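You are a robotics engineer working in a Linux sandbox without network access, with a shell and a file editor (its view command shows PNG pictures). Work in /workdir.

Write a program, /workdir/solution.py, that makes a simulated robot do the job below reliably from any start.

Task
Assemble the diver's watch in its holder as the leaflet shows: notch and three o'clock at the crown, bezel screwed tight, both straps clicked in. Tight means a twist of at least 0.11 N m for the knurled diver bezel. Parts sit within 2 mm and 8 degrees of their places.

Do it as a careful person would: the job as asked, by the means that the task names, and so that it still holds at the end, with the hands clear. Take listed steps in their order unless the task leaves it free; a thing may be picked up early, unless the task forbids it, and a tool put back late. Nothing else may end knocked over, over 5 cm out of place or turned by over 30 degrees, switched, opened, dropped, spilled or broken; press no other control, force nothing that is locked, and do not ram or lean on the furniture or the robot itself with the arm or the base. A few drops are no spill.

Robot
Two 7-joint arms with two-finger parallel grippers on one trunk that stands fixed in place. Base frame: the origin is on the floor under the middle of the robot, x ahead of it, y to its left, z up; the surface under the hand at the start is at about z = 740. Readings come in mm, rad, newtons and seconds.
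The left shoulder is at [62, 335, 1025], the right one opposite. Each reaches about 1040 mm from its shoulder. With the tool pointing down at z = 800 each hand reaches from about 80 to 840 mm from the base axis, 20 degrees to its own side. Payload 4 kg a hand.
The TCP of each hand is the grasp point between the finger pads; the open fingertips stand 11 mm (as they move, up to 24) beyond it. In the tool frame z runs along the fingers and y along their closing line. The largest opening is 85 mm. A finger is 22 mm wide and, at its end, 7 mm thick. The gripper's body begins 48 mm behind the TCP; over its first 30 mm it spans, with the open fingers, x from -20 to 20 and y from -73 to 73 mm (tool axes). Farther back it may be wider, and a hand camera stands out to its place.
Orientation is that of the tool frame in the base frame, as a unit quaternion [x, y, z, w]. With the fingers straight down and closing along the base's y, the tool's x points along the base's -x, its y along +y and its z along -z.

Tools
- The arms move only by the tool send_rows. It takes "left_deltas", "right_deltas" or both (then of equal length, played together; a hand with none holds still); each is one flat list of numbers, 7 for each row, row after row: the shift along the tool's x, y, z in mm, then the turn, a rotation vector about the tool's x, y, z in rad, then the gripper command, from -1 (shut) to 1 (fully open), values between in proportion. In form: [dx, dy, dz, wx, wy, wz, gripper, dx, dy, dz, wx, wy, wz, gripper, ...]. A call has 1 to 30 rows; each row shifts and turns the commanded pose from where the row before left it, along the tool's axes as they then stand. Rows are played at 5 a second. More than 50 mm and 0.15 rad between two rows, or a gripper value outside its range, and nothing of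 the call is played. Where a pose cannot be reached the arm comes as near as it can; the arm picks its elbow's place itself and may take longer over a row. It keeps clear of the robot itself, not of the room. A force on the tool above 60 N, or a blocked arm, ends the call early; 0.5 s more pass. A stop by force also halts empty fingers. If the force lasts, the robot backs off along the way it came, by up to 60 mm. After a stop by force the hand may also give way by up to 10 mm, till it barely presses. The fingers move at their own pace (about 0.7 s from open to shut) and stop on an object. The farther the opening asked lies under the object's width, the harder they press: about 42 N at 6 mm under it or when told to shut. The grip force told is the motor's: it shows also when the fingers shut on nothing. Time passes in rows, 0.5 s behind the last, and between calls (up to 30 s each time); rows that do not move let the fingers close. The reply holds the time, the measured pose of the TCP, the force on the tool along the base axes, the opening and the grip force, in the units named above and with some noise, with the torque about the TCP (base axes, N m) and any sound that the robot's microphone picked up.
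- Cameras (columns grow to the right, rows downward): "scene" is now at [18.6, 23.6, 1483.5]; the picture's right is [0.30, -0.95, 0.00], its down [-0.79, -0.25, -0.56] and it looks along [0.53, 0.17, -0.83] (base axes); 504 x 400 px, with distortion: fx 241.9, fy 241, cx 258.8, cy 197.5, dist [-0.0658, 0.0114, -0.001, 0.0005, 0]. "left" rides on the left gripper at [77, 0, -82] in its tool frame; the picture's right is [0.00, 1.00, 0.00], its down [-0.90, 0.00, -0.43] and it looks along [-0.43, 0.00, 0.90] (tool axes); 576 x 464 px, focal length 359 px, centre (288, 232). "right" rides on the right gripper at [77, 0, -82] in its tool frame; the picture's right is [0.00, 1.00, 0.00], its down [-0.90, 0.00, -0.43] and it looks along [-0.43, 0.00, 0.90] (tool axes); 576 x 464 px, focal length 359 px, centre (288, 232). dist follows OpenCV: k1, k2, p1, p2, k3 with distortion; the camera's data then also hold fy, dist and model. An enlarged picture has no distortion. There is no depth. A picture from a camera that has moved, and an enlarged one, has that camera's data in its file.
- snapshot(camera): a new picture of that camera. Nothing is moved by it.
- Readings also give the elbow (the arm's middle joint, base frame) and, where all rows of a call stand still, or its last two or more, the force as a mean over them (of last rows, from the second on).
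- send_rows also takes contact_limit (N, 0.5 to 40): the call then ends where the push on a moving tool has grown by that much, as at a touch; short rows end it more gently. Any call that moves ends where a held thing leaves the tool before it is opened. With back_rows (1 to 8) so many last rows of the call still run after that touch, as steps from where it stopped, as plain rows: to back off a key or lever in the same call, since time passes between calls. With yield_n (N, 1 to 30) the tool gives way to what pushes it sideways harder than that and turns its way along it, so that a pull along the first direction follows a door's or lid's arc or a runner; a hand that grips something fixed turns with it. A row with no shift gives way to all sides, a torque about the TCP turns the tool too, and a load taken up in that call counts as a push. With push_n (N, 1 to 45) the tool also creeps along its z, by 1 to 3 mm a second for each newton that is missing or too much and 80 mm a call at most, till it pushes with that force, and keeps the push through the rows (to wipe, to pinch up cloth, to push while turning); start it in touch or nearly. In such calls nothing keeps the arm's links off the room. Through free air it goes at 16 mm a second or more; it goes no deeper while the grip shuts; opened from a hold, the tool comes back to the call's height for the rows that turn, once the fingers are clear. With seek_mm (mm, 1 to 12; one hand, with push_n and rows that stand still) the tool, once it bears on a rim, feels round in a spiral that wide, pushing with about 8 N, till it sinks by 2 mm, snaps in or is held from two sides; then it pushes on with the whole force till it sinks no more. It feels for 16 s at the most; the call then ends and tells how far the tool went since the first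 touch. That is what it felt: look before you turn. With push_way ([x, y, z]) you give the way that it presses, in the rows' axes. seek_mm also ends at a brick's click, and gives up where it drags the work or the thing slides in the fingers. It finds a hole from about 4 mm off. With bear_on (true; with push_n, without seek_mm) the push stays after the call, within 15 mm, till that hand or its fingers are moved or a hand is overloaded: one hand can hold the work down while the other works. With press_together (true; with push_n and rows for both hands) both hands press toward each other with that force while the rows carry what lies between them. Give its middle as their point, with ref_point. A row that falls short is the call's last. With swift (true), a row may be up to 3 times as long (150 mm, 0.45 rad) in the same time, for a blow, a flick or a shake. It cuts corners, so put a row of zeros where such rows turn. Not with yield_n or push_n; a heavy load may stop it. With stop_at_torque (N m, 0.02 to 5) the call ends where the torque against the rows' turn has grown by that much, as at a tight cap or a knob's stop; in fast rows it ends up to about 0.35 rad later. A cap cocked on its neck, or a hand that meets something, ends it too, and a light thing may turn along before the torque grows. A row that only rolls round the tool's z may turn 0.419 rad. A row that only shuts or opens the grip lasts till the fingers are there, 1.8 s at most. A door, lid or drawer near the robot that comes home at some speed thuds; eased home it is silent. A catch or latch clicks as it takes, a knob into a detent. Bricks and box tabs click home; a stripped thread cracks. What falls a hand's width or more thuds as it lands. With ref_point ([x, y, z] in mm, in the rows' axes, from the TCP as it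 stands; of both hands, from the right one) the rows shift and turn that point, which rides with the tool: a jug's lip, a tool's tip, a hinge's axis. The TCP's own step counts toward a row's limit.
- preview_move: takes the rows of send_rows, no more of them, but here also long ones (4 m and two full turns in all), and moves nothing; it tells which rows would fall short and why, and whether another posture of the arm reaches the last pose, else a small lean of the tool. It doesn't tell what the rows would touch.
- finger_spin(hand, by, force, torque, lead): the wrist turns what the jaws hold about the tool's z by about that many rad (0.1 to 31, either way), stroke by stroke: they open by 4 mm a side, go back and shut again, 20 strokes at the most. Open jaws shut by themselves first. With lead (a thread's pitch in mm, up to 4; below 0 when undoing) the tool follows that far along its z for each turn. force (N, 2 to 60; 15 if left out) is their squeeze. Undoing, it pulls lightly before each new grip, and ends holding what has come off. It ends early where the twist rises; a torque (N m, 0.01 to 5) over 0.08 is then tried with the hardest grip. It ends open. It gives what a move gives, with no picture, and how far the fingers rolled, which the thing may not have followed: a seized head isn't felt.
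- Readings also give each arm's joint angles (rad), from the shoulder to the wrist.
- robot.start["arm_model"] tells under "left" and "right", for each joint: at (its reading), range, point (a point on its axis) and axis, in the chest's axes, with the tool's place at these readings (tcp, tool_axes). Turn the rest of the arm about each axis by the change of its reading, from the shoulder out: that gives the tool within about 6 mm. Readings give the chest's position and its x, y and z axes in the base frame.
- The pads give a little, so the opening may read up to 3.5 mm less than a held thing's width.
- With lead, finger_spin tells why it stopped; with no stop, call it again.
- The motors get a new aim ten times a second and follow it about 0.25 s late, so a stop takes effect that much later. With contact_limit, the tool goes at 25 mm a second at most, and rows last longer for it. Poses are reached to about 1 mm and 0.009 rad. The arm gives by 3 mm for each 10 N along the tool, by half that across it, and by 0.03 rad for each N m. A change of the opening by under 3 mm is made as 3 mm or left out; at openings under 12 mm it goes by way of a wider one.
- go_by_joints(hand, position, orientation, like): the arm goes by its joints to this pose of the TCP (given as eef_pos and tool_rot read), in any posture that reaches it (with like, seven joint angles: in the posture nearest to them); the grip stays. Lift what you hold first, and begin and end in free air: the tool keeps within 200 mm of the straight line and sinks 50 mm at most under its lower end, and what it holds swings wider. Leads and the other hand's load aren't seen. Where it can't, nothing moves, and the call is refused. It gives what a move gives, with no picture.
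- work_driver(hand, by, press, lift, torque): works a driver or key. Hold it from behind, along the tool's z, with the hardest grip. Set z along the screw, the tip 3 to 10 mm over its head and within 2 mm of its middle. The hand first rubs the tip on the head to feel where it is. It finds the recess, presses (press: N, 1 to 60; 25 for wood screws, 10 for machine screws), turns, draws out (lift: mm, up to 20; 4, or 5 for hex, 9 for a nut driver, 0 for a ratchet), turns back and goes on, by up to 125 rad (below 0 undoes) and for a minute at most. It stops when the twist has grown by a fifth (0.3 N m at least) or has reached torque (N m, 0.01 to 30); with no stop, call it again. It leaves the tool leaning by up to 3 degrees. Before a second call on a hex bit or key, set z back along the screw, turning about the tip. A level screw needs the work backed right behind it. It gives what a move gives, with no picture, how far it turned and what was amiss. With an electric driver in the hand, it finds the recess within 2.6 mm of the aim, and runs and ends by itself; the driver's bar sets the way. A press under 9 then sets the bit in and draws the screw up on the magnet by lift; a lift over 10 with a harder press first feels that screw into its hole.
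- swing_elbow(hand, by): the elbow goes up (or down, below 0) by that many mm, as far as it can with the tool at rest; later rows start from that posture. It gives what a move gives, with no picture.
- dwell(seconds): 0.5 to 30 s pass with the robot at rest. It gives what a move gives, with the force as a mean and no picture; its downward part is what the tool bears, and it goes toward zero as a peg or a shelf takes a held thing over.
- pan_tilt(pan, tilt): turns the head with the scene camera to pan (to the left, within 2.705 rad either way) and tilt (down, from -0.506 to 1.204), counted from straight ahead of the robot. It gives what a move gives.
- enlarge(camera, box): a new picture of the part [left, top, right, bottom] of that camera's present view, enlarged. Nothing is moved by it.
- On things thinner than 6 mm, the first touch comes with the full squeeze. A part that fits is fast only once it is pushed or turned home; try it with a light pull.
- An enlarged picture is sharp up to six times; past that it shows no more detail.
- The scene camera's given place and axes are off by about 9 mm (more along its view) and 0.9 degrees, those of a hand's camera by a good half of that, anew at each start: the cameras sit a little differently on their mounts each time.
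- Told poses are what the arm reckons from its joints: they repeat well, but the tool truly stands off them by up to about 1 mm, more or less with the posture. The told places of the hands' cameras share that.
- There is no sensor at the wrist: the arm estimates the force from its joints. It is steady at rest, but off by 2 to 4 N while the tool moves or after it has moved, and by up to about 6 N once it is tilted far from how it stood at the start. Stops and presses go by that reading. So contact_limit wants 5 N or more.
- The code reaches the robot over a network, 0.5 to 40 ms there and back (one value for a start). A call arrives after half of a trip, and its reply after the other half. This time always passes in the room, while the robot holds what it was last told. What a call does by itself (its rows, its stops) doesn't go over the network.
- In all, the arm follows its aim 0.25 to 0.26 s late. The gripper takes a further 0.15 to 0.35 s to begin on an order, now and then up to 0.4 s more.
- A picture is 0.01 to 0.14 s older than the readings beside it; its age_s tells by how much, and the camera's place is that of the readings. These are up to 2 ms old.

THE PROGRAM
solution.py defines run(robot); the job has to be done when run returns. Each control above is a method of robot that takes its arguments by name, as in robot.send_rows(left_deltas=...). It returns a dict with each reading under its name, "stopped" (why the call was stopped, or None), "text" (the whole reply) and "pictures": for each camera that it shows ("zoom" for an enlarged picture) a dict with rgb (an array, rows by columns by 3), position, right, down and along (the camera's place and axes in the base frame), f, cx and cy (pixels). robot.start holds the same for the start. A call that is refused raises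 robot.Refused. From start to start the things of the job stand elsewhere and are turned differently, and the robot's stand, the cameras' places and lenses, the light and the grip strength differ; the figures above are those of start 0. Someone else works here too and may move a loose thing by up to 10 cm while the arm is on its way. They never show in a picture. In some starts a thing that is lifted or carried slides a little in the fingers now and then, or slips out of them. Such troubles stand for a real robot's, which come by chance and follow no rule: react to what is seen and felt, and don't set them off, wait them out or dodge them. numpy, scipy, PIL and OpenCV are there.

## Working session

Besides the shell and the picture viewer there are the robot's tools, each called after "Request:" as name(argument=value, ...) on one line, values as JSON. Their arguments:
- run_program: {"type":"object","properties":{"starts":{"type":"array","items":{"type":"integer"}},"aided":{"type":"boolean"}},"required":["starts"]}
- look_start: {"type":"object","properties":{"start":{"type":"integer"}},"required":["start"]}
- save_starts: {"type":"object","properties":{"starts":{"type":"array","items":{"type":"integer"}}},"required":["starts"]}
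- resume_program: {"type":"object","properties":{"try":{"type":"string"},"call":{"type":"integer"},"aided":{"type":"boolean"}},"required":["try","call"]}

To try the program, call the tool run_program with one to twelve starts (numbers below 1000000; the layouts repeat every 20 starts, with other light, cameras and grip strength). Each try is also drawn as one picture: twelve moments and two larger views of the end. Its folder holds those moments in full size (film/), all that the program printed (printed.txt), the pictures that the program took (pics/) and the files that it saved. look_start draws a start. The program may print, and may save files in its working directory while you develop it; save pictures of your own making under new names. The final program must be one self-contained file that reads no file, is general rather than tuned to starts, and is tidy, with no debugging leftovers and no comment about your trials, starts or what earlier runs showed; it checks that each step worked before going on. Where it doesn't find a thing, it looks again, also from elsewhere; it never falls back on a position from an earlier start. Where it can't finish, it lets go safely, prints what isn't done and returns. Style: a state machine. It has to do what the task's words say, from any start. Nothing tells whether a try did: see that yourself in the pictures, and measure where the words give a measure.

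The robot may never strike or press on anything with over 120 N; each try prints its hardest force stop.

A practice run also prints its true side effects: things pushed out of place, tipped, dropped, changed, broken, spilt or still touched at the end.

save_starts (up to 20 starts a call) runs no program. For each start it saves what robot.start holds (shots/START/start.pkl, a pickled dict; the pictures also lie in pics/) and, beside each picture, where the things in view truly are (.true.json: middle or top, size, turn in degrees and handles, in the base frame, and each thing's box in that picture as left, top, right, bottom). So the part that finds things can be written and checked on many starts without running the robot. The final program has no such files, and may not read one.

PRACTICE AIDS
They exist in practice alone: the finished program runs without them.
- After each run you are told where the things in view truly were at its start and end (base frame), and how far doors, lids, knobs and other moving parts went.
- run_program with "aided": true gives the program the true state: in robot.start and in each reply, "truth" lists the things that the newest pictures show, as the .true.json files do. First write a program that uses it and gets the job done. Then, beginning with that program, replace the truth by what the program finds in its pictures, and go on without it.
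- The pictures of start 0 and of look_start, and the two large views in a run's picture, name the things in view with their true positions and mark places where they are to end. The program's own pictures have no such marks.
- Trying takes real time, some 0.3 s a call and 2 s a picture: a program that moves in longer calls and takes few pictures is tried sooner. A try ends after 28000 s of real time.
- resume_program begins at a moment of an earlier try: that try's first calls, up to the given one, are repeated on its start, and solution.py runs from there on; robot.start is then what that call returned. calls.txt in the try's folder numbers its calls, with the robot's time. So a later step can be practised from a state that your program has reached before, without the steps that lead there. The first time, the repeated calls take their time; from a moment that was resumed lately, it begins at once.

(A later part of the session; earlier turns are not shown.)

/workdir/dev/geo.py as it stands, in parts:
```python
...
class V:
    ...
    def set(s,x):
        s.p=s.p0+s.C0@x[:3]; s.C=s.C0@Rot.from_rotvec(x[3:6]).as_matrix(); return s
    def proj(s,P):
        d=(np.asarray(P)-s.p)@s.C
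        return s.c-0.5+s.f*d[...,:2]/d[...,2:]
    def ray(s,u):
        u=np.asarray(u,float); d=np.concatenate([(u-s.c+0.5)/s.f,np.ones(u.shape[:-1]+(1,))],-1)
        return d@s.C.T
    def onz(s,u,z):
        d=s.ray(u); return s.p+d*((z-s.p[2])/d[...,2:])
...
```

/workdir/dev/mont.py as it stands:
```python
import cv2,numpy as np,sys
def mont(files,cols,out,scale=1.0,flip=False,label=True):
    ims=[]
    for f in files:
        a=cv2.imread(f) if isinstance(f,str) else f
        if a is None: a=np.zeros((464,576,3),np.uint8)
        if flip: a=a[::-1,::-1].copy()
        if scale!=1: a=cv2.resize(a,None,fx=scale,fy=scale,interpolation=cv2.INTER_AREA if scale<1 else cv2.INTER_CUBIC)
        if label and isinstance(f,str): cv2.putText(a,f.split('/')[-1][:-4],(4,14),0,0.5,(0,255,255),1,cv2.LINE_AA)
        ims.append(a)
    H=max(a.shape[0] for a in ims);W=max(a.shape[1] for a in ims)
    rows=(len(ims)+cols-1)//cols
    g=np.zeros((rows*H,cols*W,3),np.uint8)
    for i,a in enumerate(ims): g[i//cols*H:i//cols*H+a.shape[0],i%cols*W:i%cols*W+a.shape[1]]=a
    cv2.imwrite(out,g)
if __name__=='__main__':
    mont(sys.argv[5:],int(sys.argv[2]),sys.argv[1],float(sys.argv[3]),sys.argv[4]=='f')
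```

View /workdir/pics/a.png

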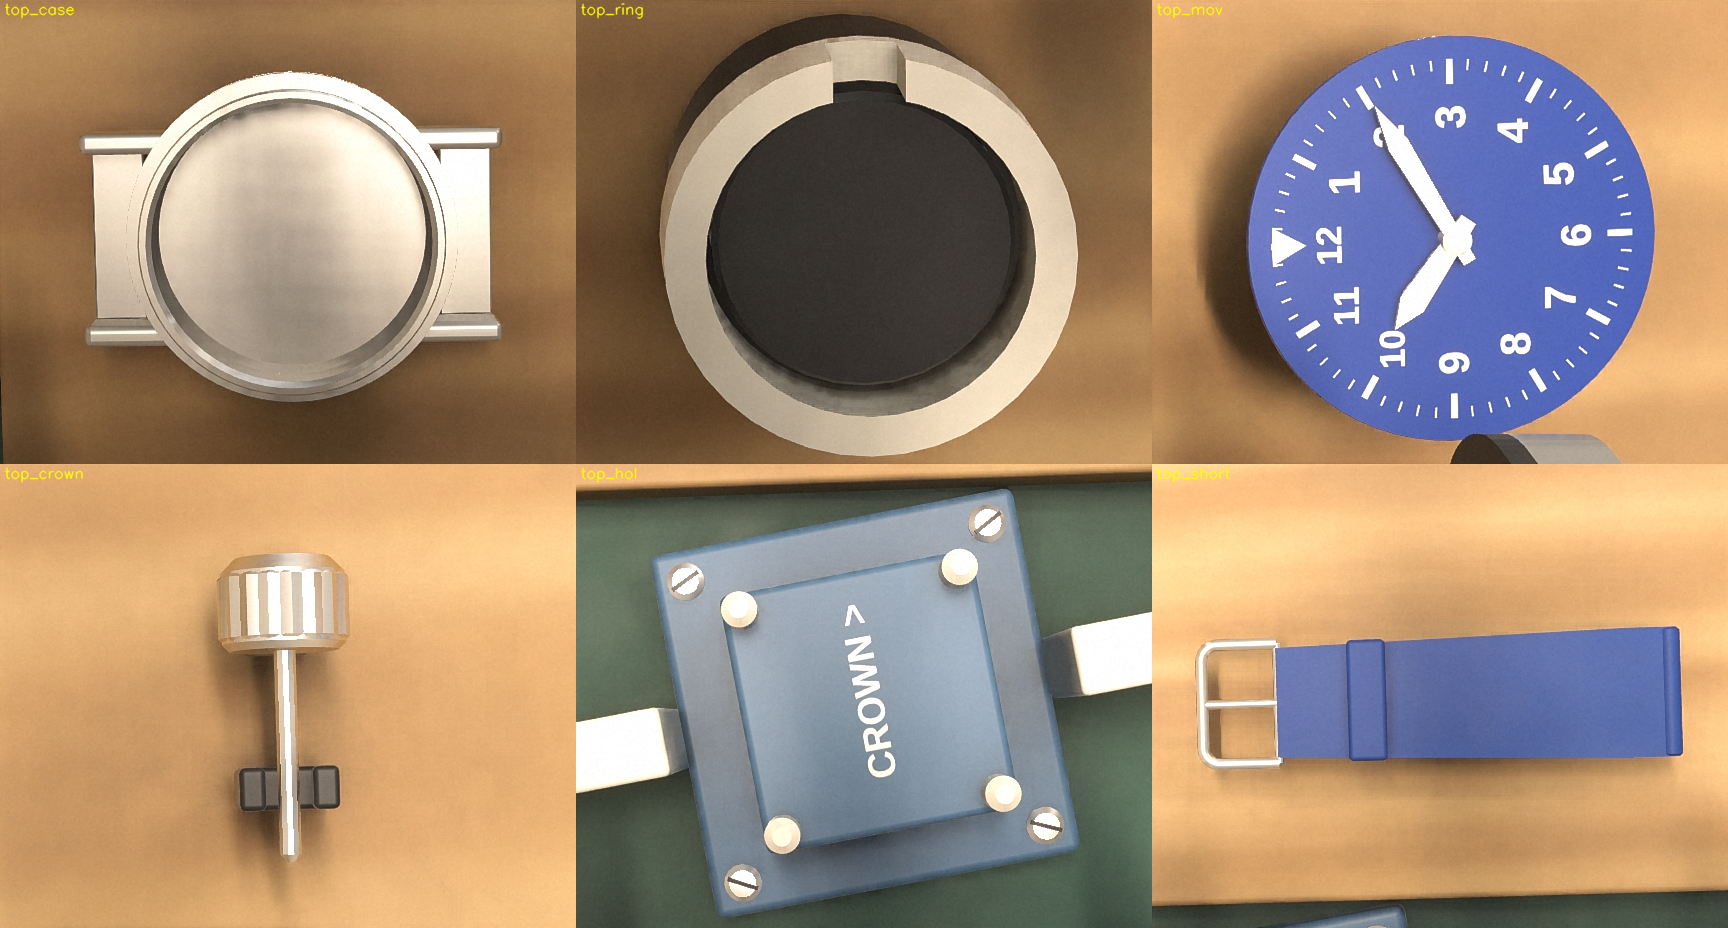

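View /workdir/pics/b.png

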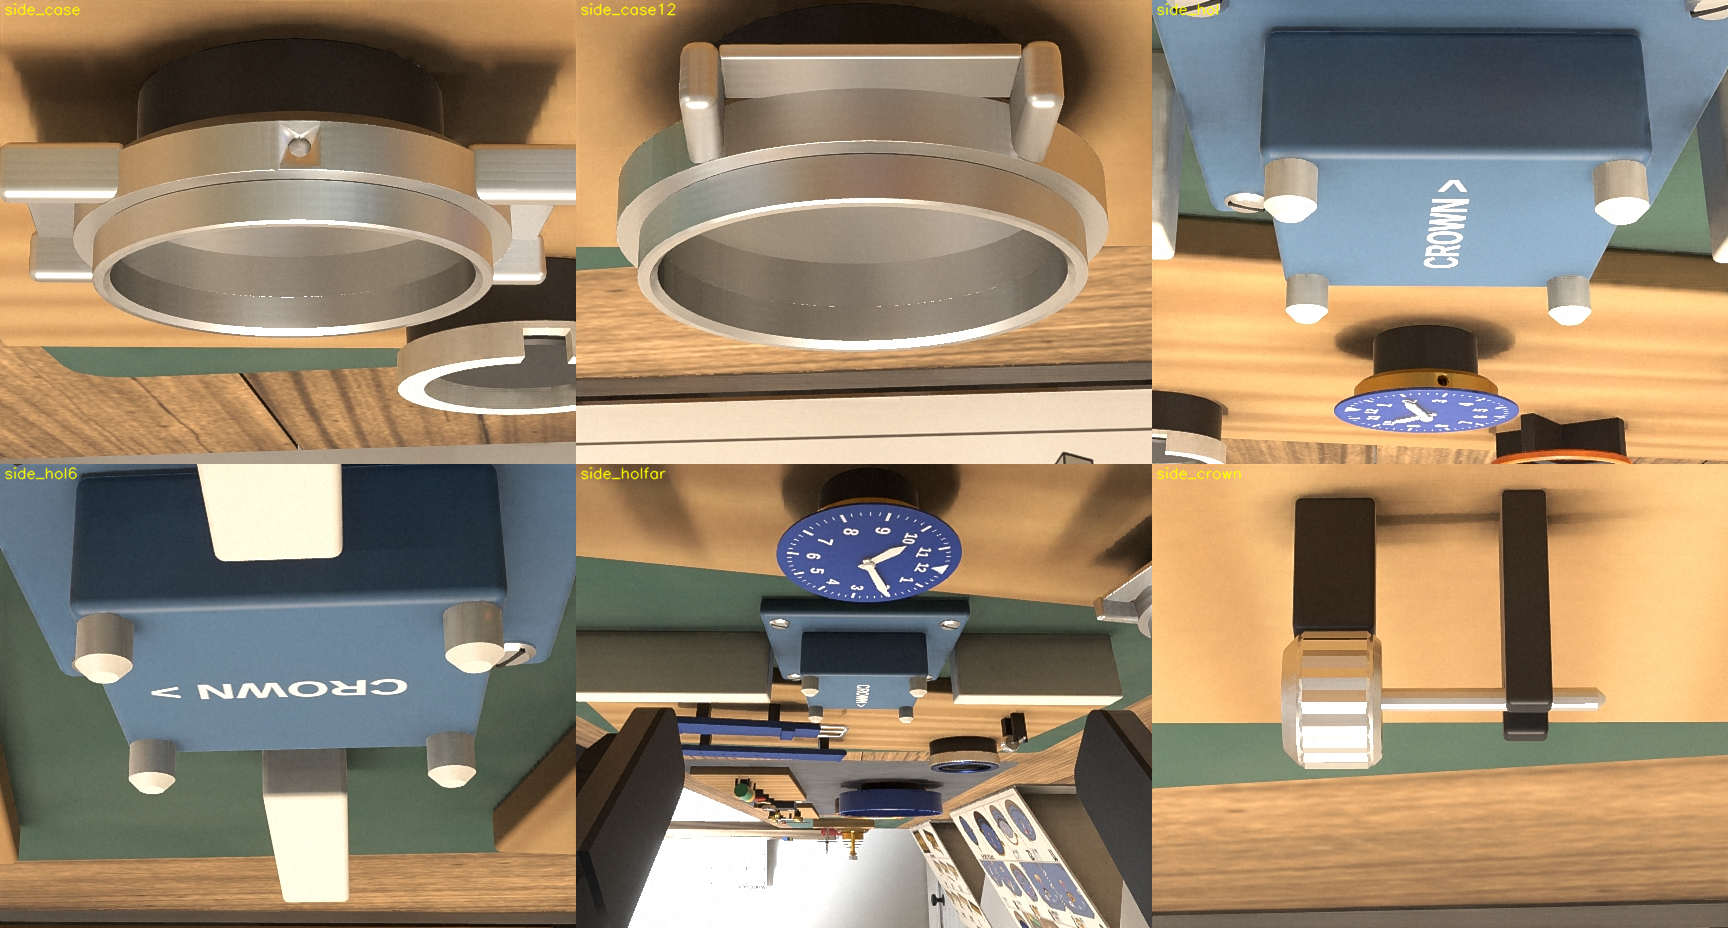

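View /workdir/pics/c.png

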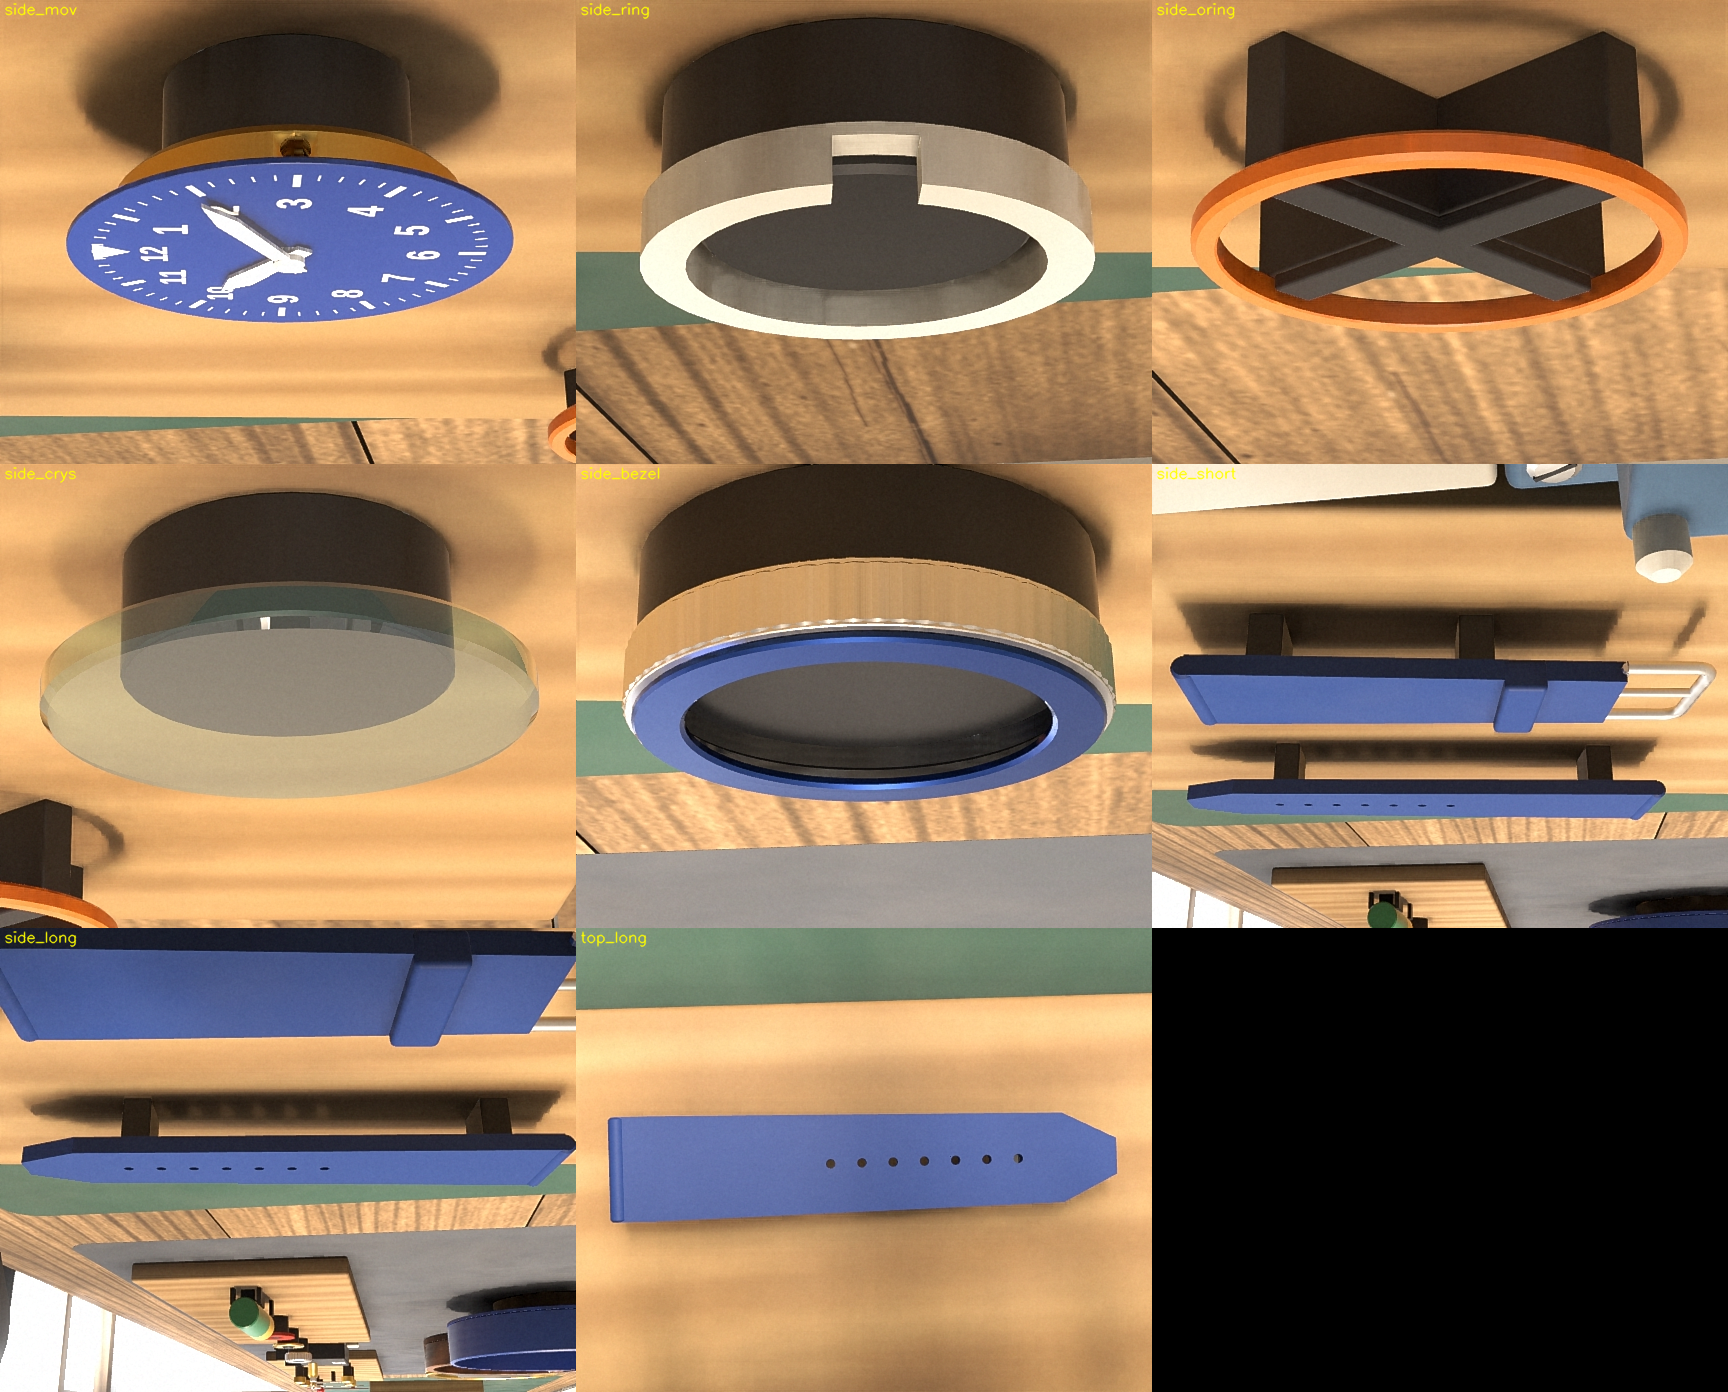

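```bash
cd /workdir/dev; cat > meas1.py <<'E'
from geo import *
x=np.load('cal_start0_left.npy')
def v9(n): return V(f'../runs/009_start0/{n}.pkl').set(x)
def tri(*obs):
    A=np.zeros((3,3));b=np.zeros(3)
    for v,u in obs:
        d=v.ray(np.array(u,float));d/=np.linalg.norm(d);M=np.eye(3)-np.outer(d,d);A+=M;b+=M@v.p
    P=np.linalg.solve(A,b)
    return P,[round(float(np.linalg.norm(v.proj(P)-u)),1) for v,u in obs]
if __name__=='__main__':
    th,sh,s6=v9('top_hol'),v9('side_hol'),v9('side_hol6')
    # pin tips
    P=[]
    for a,b,c in [((739-576,609-464),(1291-1152,214),(152,786-464)),((959-576,567-464),(1622-1152,214),(104,674-464)),((1003-576,793-464),(1570-1152,319),(474,665-464)),((782-576,835-464),(1308-1152,317),(452,780-464))]:
        p,r=tri((th,a),(sh,b),(s6,c));print(p,r);P.append(p)
    P=np.array(P);print(P.mean(0),P-P.mean(0))
    for n,u in [('s1',(685-576,581-464)),('s2',(986-576,523-464)),('s3',(1045-576,826-464)),('s4',(743-576,883-464))]: print(n,th.onz(u,748))
E
python3 meas1.py; cat ../shots/0/pics/000_scene.true.json | head -60
```

```text
[540.071 135.529 769.916] [0.8, 0.6, 1.3]
[502.567 135.566 769.711] [1.3, 0.9, 1.5]
[502.59  174.111 770.054] [0.7, 1.1, 1.4]
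[540.091 174.115 770.051] [0.6, 0.9, 0.9]
[521.33  154.83  769.933] [[ 18.741 -19.301  -0.017]
 [-18.762 -19.264  -0.222]
 [-18.74   19.28    0.121]
 [ 18.761  19.285   0.118]]
s1 [550.878 125.45  748.   ]
s2 [492.109 125.564 748.   ]
s3 [492.03 184.64 748.  ]
s4 [550.897 184.526 748.   ]
{"time_s": 0.0, "things": [{"name": "steel diver case", "centre": [610.0, 238.0, 765.0], "size": [47.0, 60.0, 12.0], "yaw": -101.0, "tilt": 0, "foot_top_z": [759.0, 770.0], "box": [243, 163, 258, 177]}, {"name": "notched casing ring", "centre": [586.0, 318.0, 761.0], "size": [38.0, 38.0, 5.0], "yaw": -101.0, "tilt": 0, "foot_top_z": [759.0, 764.0], "box": [224, 166, 234, 174]}, {"name": "blue dial movement", "centre": [518.0, 255.0, 763.0], "size": [38.0, 38.0, 7.0], "yaw": -101.0, "tilt": 0, "foot_top_z": [759.0, 766.0], "box": [232, 182, 243, 190]}, {"name": "stemmed diver crown", "centre": [607.0, 64.0, 763.0], "size": [22.0, 9.0, 9.0], "yaw": -99.0, "tilt": 0, "foot_top_z": [759.0, 767.0]}, {"name": "orange dial ring", "centre": [478.0, 338.0, 760.0], "size": [38.0, 38.0, 2.0], "yaw": -101.0, "tilt": 0, "foot_top_z": [759.0, 761.0]}, {"name": "knurled diver bezel", "centre": [595.0, -12.0, 763.0], "size": [46.0, 46.0, 7.0], "yaw": -99.0, "tilt": 0, "foot_top_z": [759.0, 766.0], "box": [307, 183, 320, 194]}, {"name": "short diver strap", "centre": [470.0, 81.0, 762.0], "size": [24.0, 89.0, 5.0], "yaw": -99.0, "tilt": 0, "foot_top_z": [759.0, 764.0], "box": [272, 198, 289, 221]}, {"name": "long diver strap", "centre": [456.0, 10.0, 761.0], "size": [24.0, 114.0, 4.0], "yaw": -99.0, "tilt": 0, "foot_top_z": [759.0, 763.0], "box": [292, 204, 309, 232]}, {"name": "case parts board", "centre": [530.0, 290.0, 750.0], "size": [150.0, 270.0, 21.0], "yaw": -101.0, "tilt": 0, "foot_top_z": [740.0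, 761.0], "box": [194, 155, 265, 220]}, {"name": "strap parts board", "centre": [507.0, 38.0, 752.0], "size": [150.0, 270.0, 25.0], "yaw": -99.0, "tilt": 0, "foot_top_z": [740.0, 765.0], "box": [259, 173, 326, 247]}, {"name": "clock battery", "centre": [407.0, -227.0, 761.0], "size": [50.0, 14.0, 14.0], "yaw": -90.0, "tilt": 0, "foot_top_z": [754.0, 768.0], "box": [361, 245, 378, 255]}, {"name": "blue dial pan", "centre": [570.0, -330.0, 760.0], "size": [128.0, 128.0, 28.0], "yaw": -90.0, "tilt": 0, "foot_top_z": [746.0, 774.0], "box": [382, 198, 423, 234]}, {"name": "rubber shaft washer", "centre": [407.0, -305.0, 760.0], "size": [21.0, 21.0, 2.0], "yaw": -90.0, "tilt": 0, "foot_top_z": [759.0, 761.0], "box": [391, 253, 398, 260]}, {"name": "dial rest", "centre": [570.0, -330.0, 746.0], "size": [72.0, 72.0, 12.0], "yaw": -90.0, "tilt": 0, "foot_top_z": [740.0, 752.0]}, {"name": "leaflet", "centre": [833.0, 199.0, 873.0], "size": [420.0, 193.0, 265.0], "yaw": -95.0, "tilt": 0, "foot_top_z": [740.0, 1005.0], "box": [223, 65, 341, 167]}, {"name": "washer board", "centre": [407.0, -315.0, 750.0], "size": [260.0, 100.0, 21.0], "yaw": -90.0, "tilt": 0, "foot_top_z": [740.0, 761.0], "box": [352, 234, 440, 288]}]}
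```

```bash
cd /workdir/dev; cat > plane.py <<'E'
from meas1 import *
from mont import mont
def plane(v,O,e1,e2,a0,a1,b0,b1,res,step=1,lab=5,name=''):
    a=np.arange(a0,a1,res); b=np.arange(b1,b0,-res)
    A,B=np.meshgrid(a,b); P=np.asarray(O)+A[...,None]*np.asarray(e1)+B[...,None]*np.asarray(e2)
    u=v.proj(P).astype(np.float32)
    im=cv2.remap(v.rgb,u[...,0],u[...,1],cv2.INTER_CUBIC)[...,::-1].copy()
    ov=im.copy()
    for t in np.arange(np.ceil(a0/step)*step,a1,step):
        X=int(round((t-a0)/res)); big=abs(t/lab-round(t/lab))<1e-6
        cv2.line(ov,(X,0),(X,im.shape[0] if big else 8),(0,0,255),1)
        if big: cv2.putText(im,'%g'%t,(X+2,20),0,0.4,(0,255,0),1,cv2.LINE_AA)
    for t in np.arange(np.ceil(b0/step)*step,b1,step):
        Y=int(round((b1-t)/res)); big=abs(t/lab-round(t/lab))<1e-6
        cv2.line(ov,(0,Y),(im.shape[1] if big else 8,Y),(0,0,255),1)
        if big: cv2.putText(im,'%g'%t,(10,Y-2),0,0.4,(0,255,0),1,cv2.LINE_AA)
    im=cv2.addWeighted(im,.65,ov,.35,0)
    cv2.putText(im,name or v.name,(30,im.shape[0]-6),0,0.5,(0,255,255),1,cv2.LINE_AA)
    return im
def ax(yaw):
    c,s=np.cos(np.radians(yaw)),np.sin(np.radians(yaw)); return np.array([c,s,0]),np.array([-s,c,0]),np.array([0,0,1.])
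if __name__=='__main__':
    X,Y,Z=ax(-101); C=np.array([610.9,238.1,759])
    ims=[plane(v9('top_case'),C+Z*6.5,Y,-X*-1,-33,33,-26,26,0.08),
         plane(v9('side_case'),C+X*23.5,Y,Z,-8,8,-3,10,0.02,0.5,1),
         plane(v9('side_case12'),C+Y*30,X,Z,-17,17,-3,12,0.042,0.5,2),
         plane(v9('side_case'),C+X*15.2,Y,Z,-33,-15,-3,10,0.022,0.5,1)]
    mont(ims,2,'../pics/a.png')
E
python3 plane.py
```

```text
(no output)
```

View /workdir/pics/a.png

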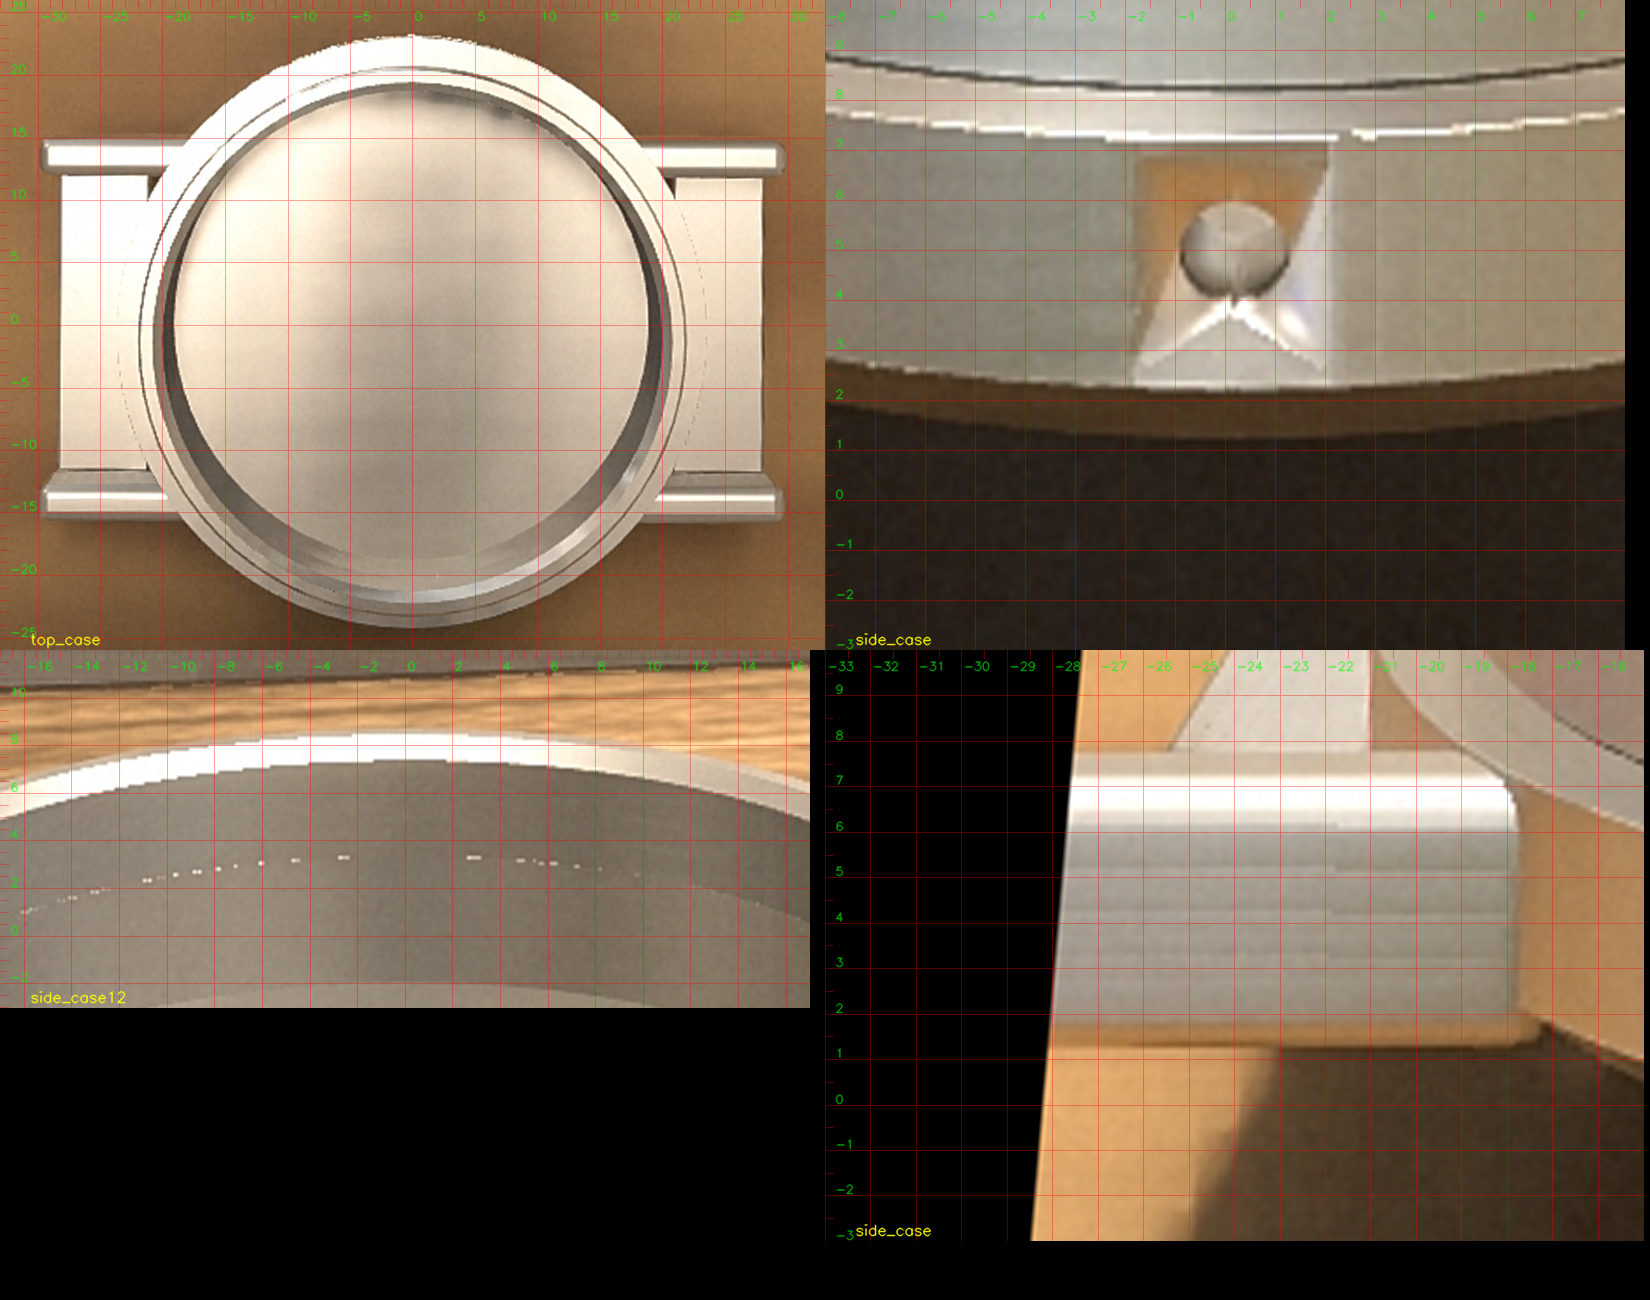

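```bash
cd /workdir/dev; cat > p2.py <<'E'
from plane import *
X,Y,Z=ax(-101); C=np.array([610.9,238.1,759])
X2,Y2,_=ax(-99)
Cr=np.array([608,64,759.])
ims=[plane(v9('side_case12'),C-Y*28.4,X,Z,-17,17,-3,12,0.042,0.5,2),
     plane(v9('top_crown'),Cr+Z*4.3,X2,Y2,-14,14,-7,7,0.035,0.5,2),
     plane(v9('side_crown'),Cr,X2,Z,-14,14,-6,11,0.035,0.5,2),
     plane(v9('side_mov'),np.array([519.4,255.4,759])+X*15,Y,Z,-8,8,-2,8,0.02,0.5,1),
     plane(v9('side_ring'),np.array([587.4,317.7,759])+X*19,Y,Z,-8,8,-2,8,0.02,0.5,1),
     plane(v9('side_bezel'),np.array([595.9,-12.2,759])-X2*23.3,Y2,Z,-8,8,-2,9,0.02,0.5,1)]
mont(ims,2,'../pics/a.png')
H=np.array([521.33,154.83,740]);X3,Y3,_=ax(-90)
ims=[plane(v9('top_short'),np.array([471,81,763.]),Y2,-X2,-48,48,-15,15,0.08,1,5),
 plane(v9('top_long'),np.array([457,10,763.]),Y2,-X2,-60,60,-15,15,0.08,1,5),
 plane(v9('side_short'),np.array([471,81,759.])-X2*11.5,Y2,Z,-48,48,-11,10,0.08,1,5),
 plane(v9('side_holfar'),H-X3*6,Y3,Z,-150,150,-3,35,0.2,2,10),
 plane(v9('side_hol'),H+X3*19.28,Y3,Z,-28,28,18,33,0.05,.5,2)]
mont(ims,1,'../pics/b.png')
E
python3 p2.py
```

```text
(no output)
```

View /workdir/pics/a.png

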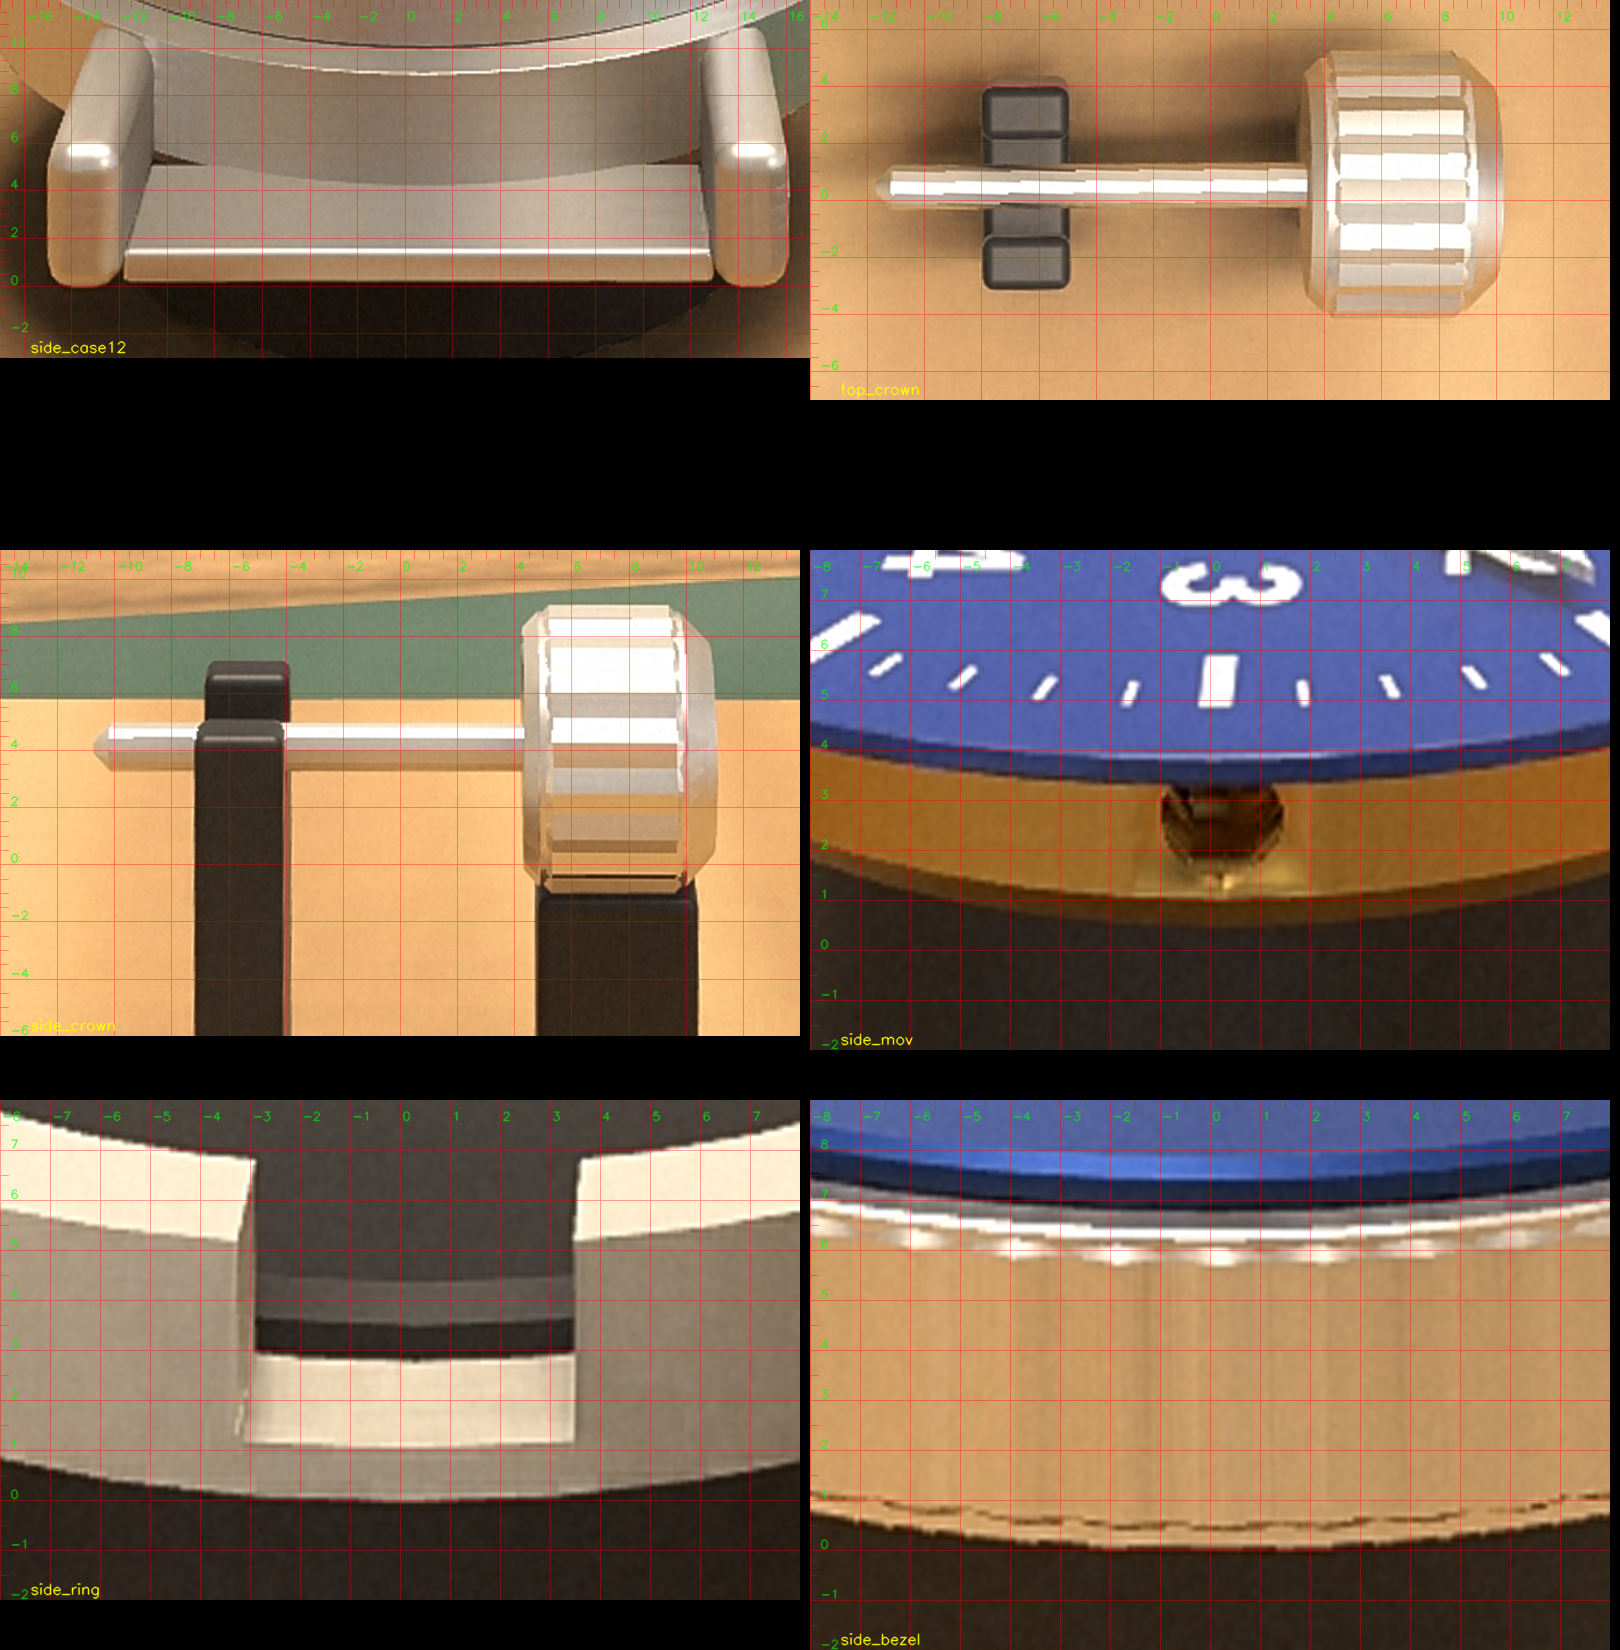

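View /workdir/pics/b.png

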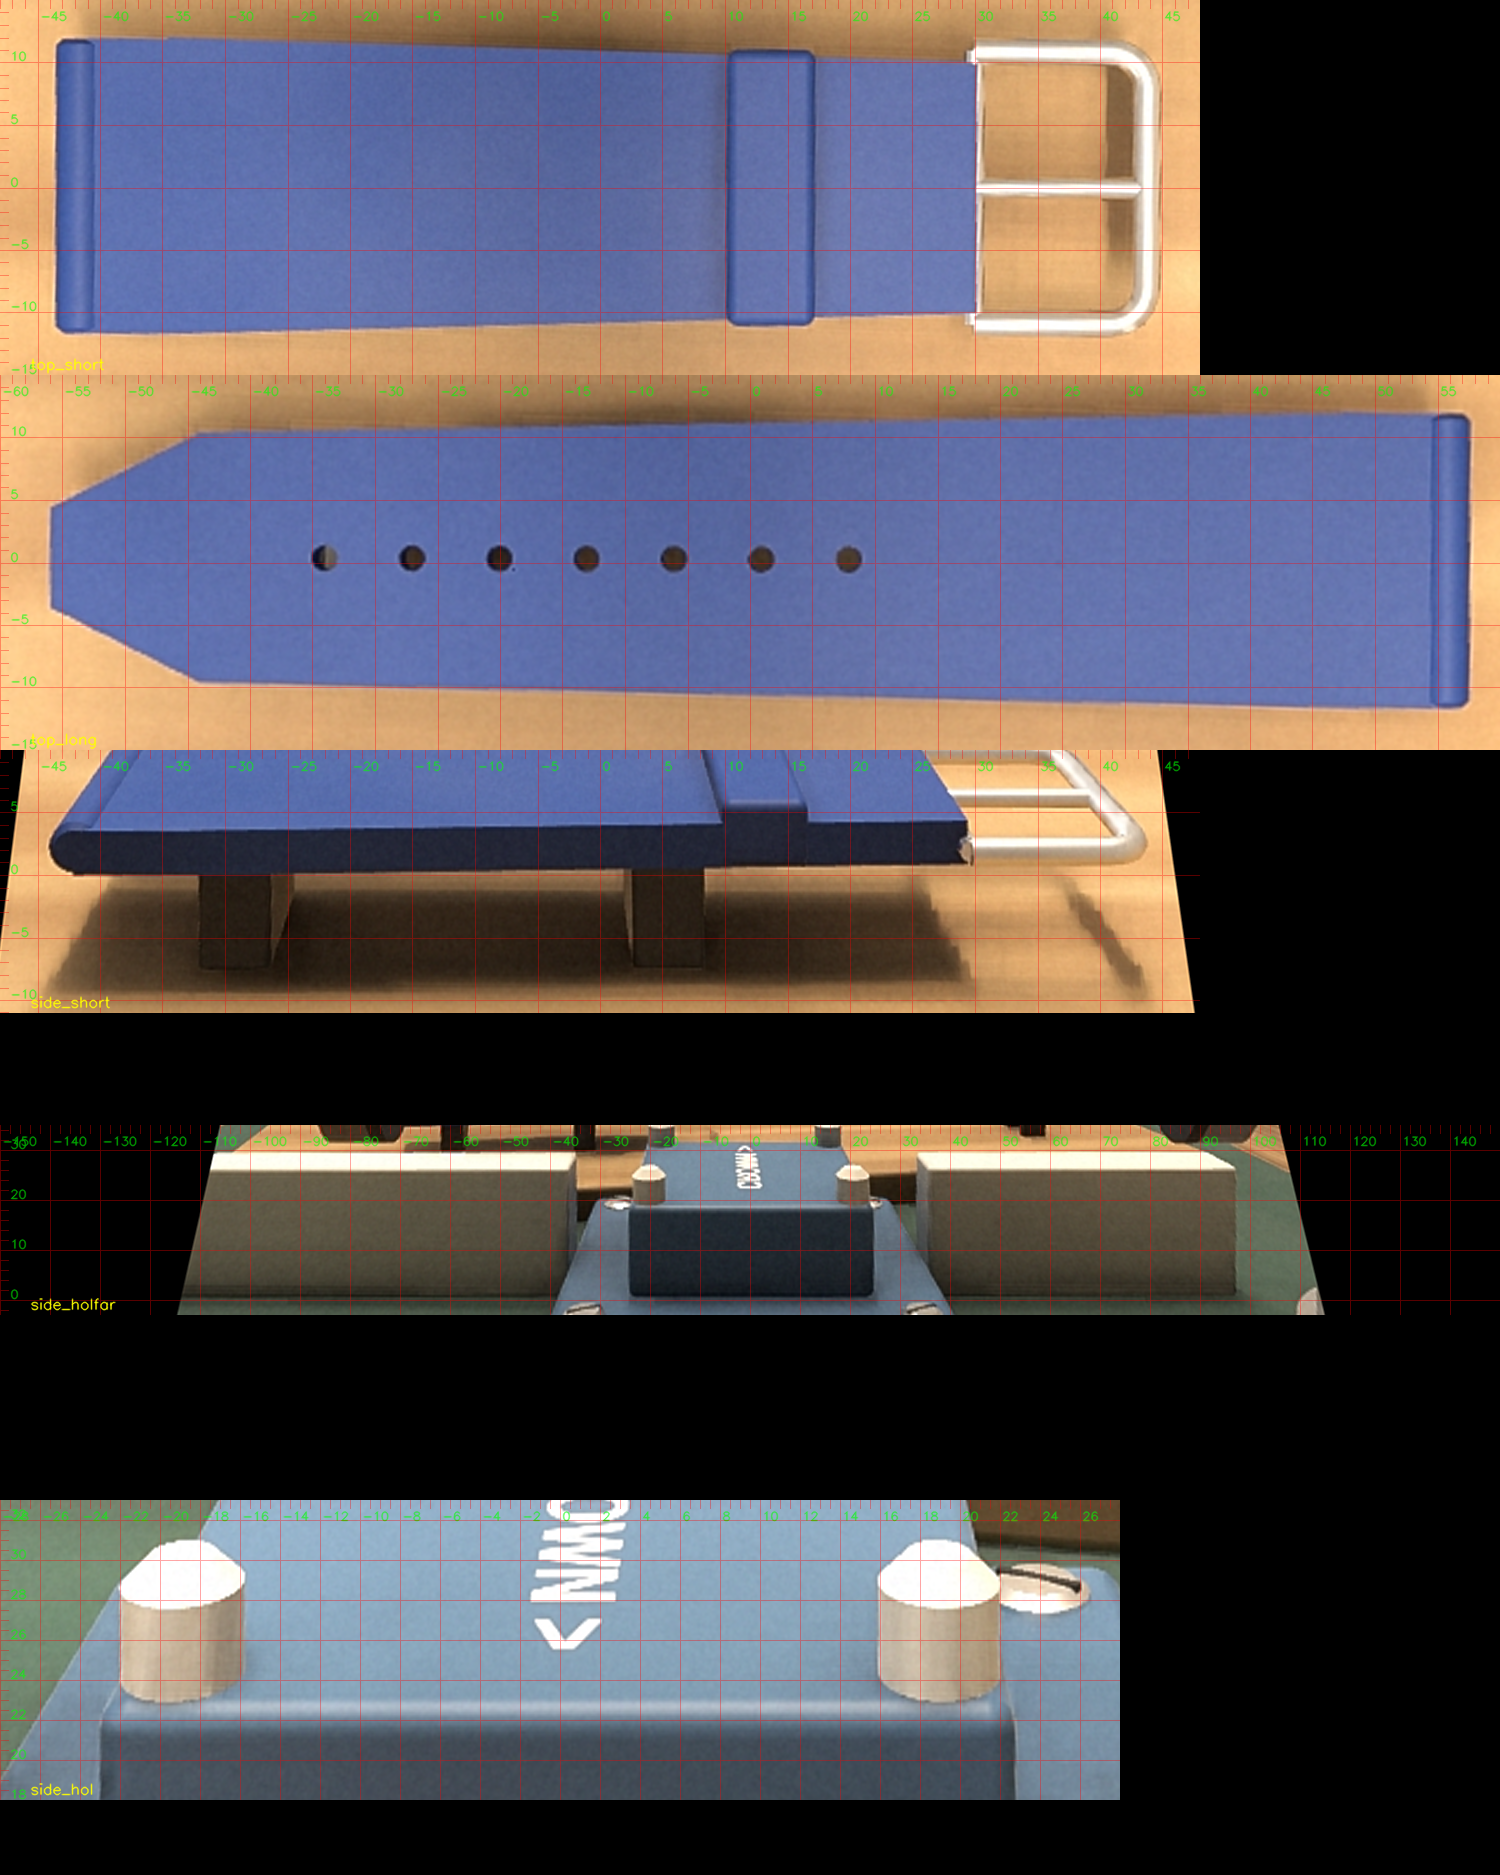

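```bash
cd /workdir; R=runs/007_start0; python3 dev/mont.py pics/a.png 3 1 n $R/fing_{85,46,0}.png $R/fingz_{60,46,38,24,9,0}.png
```

```text
(no output)
```

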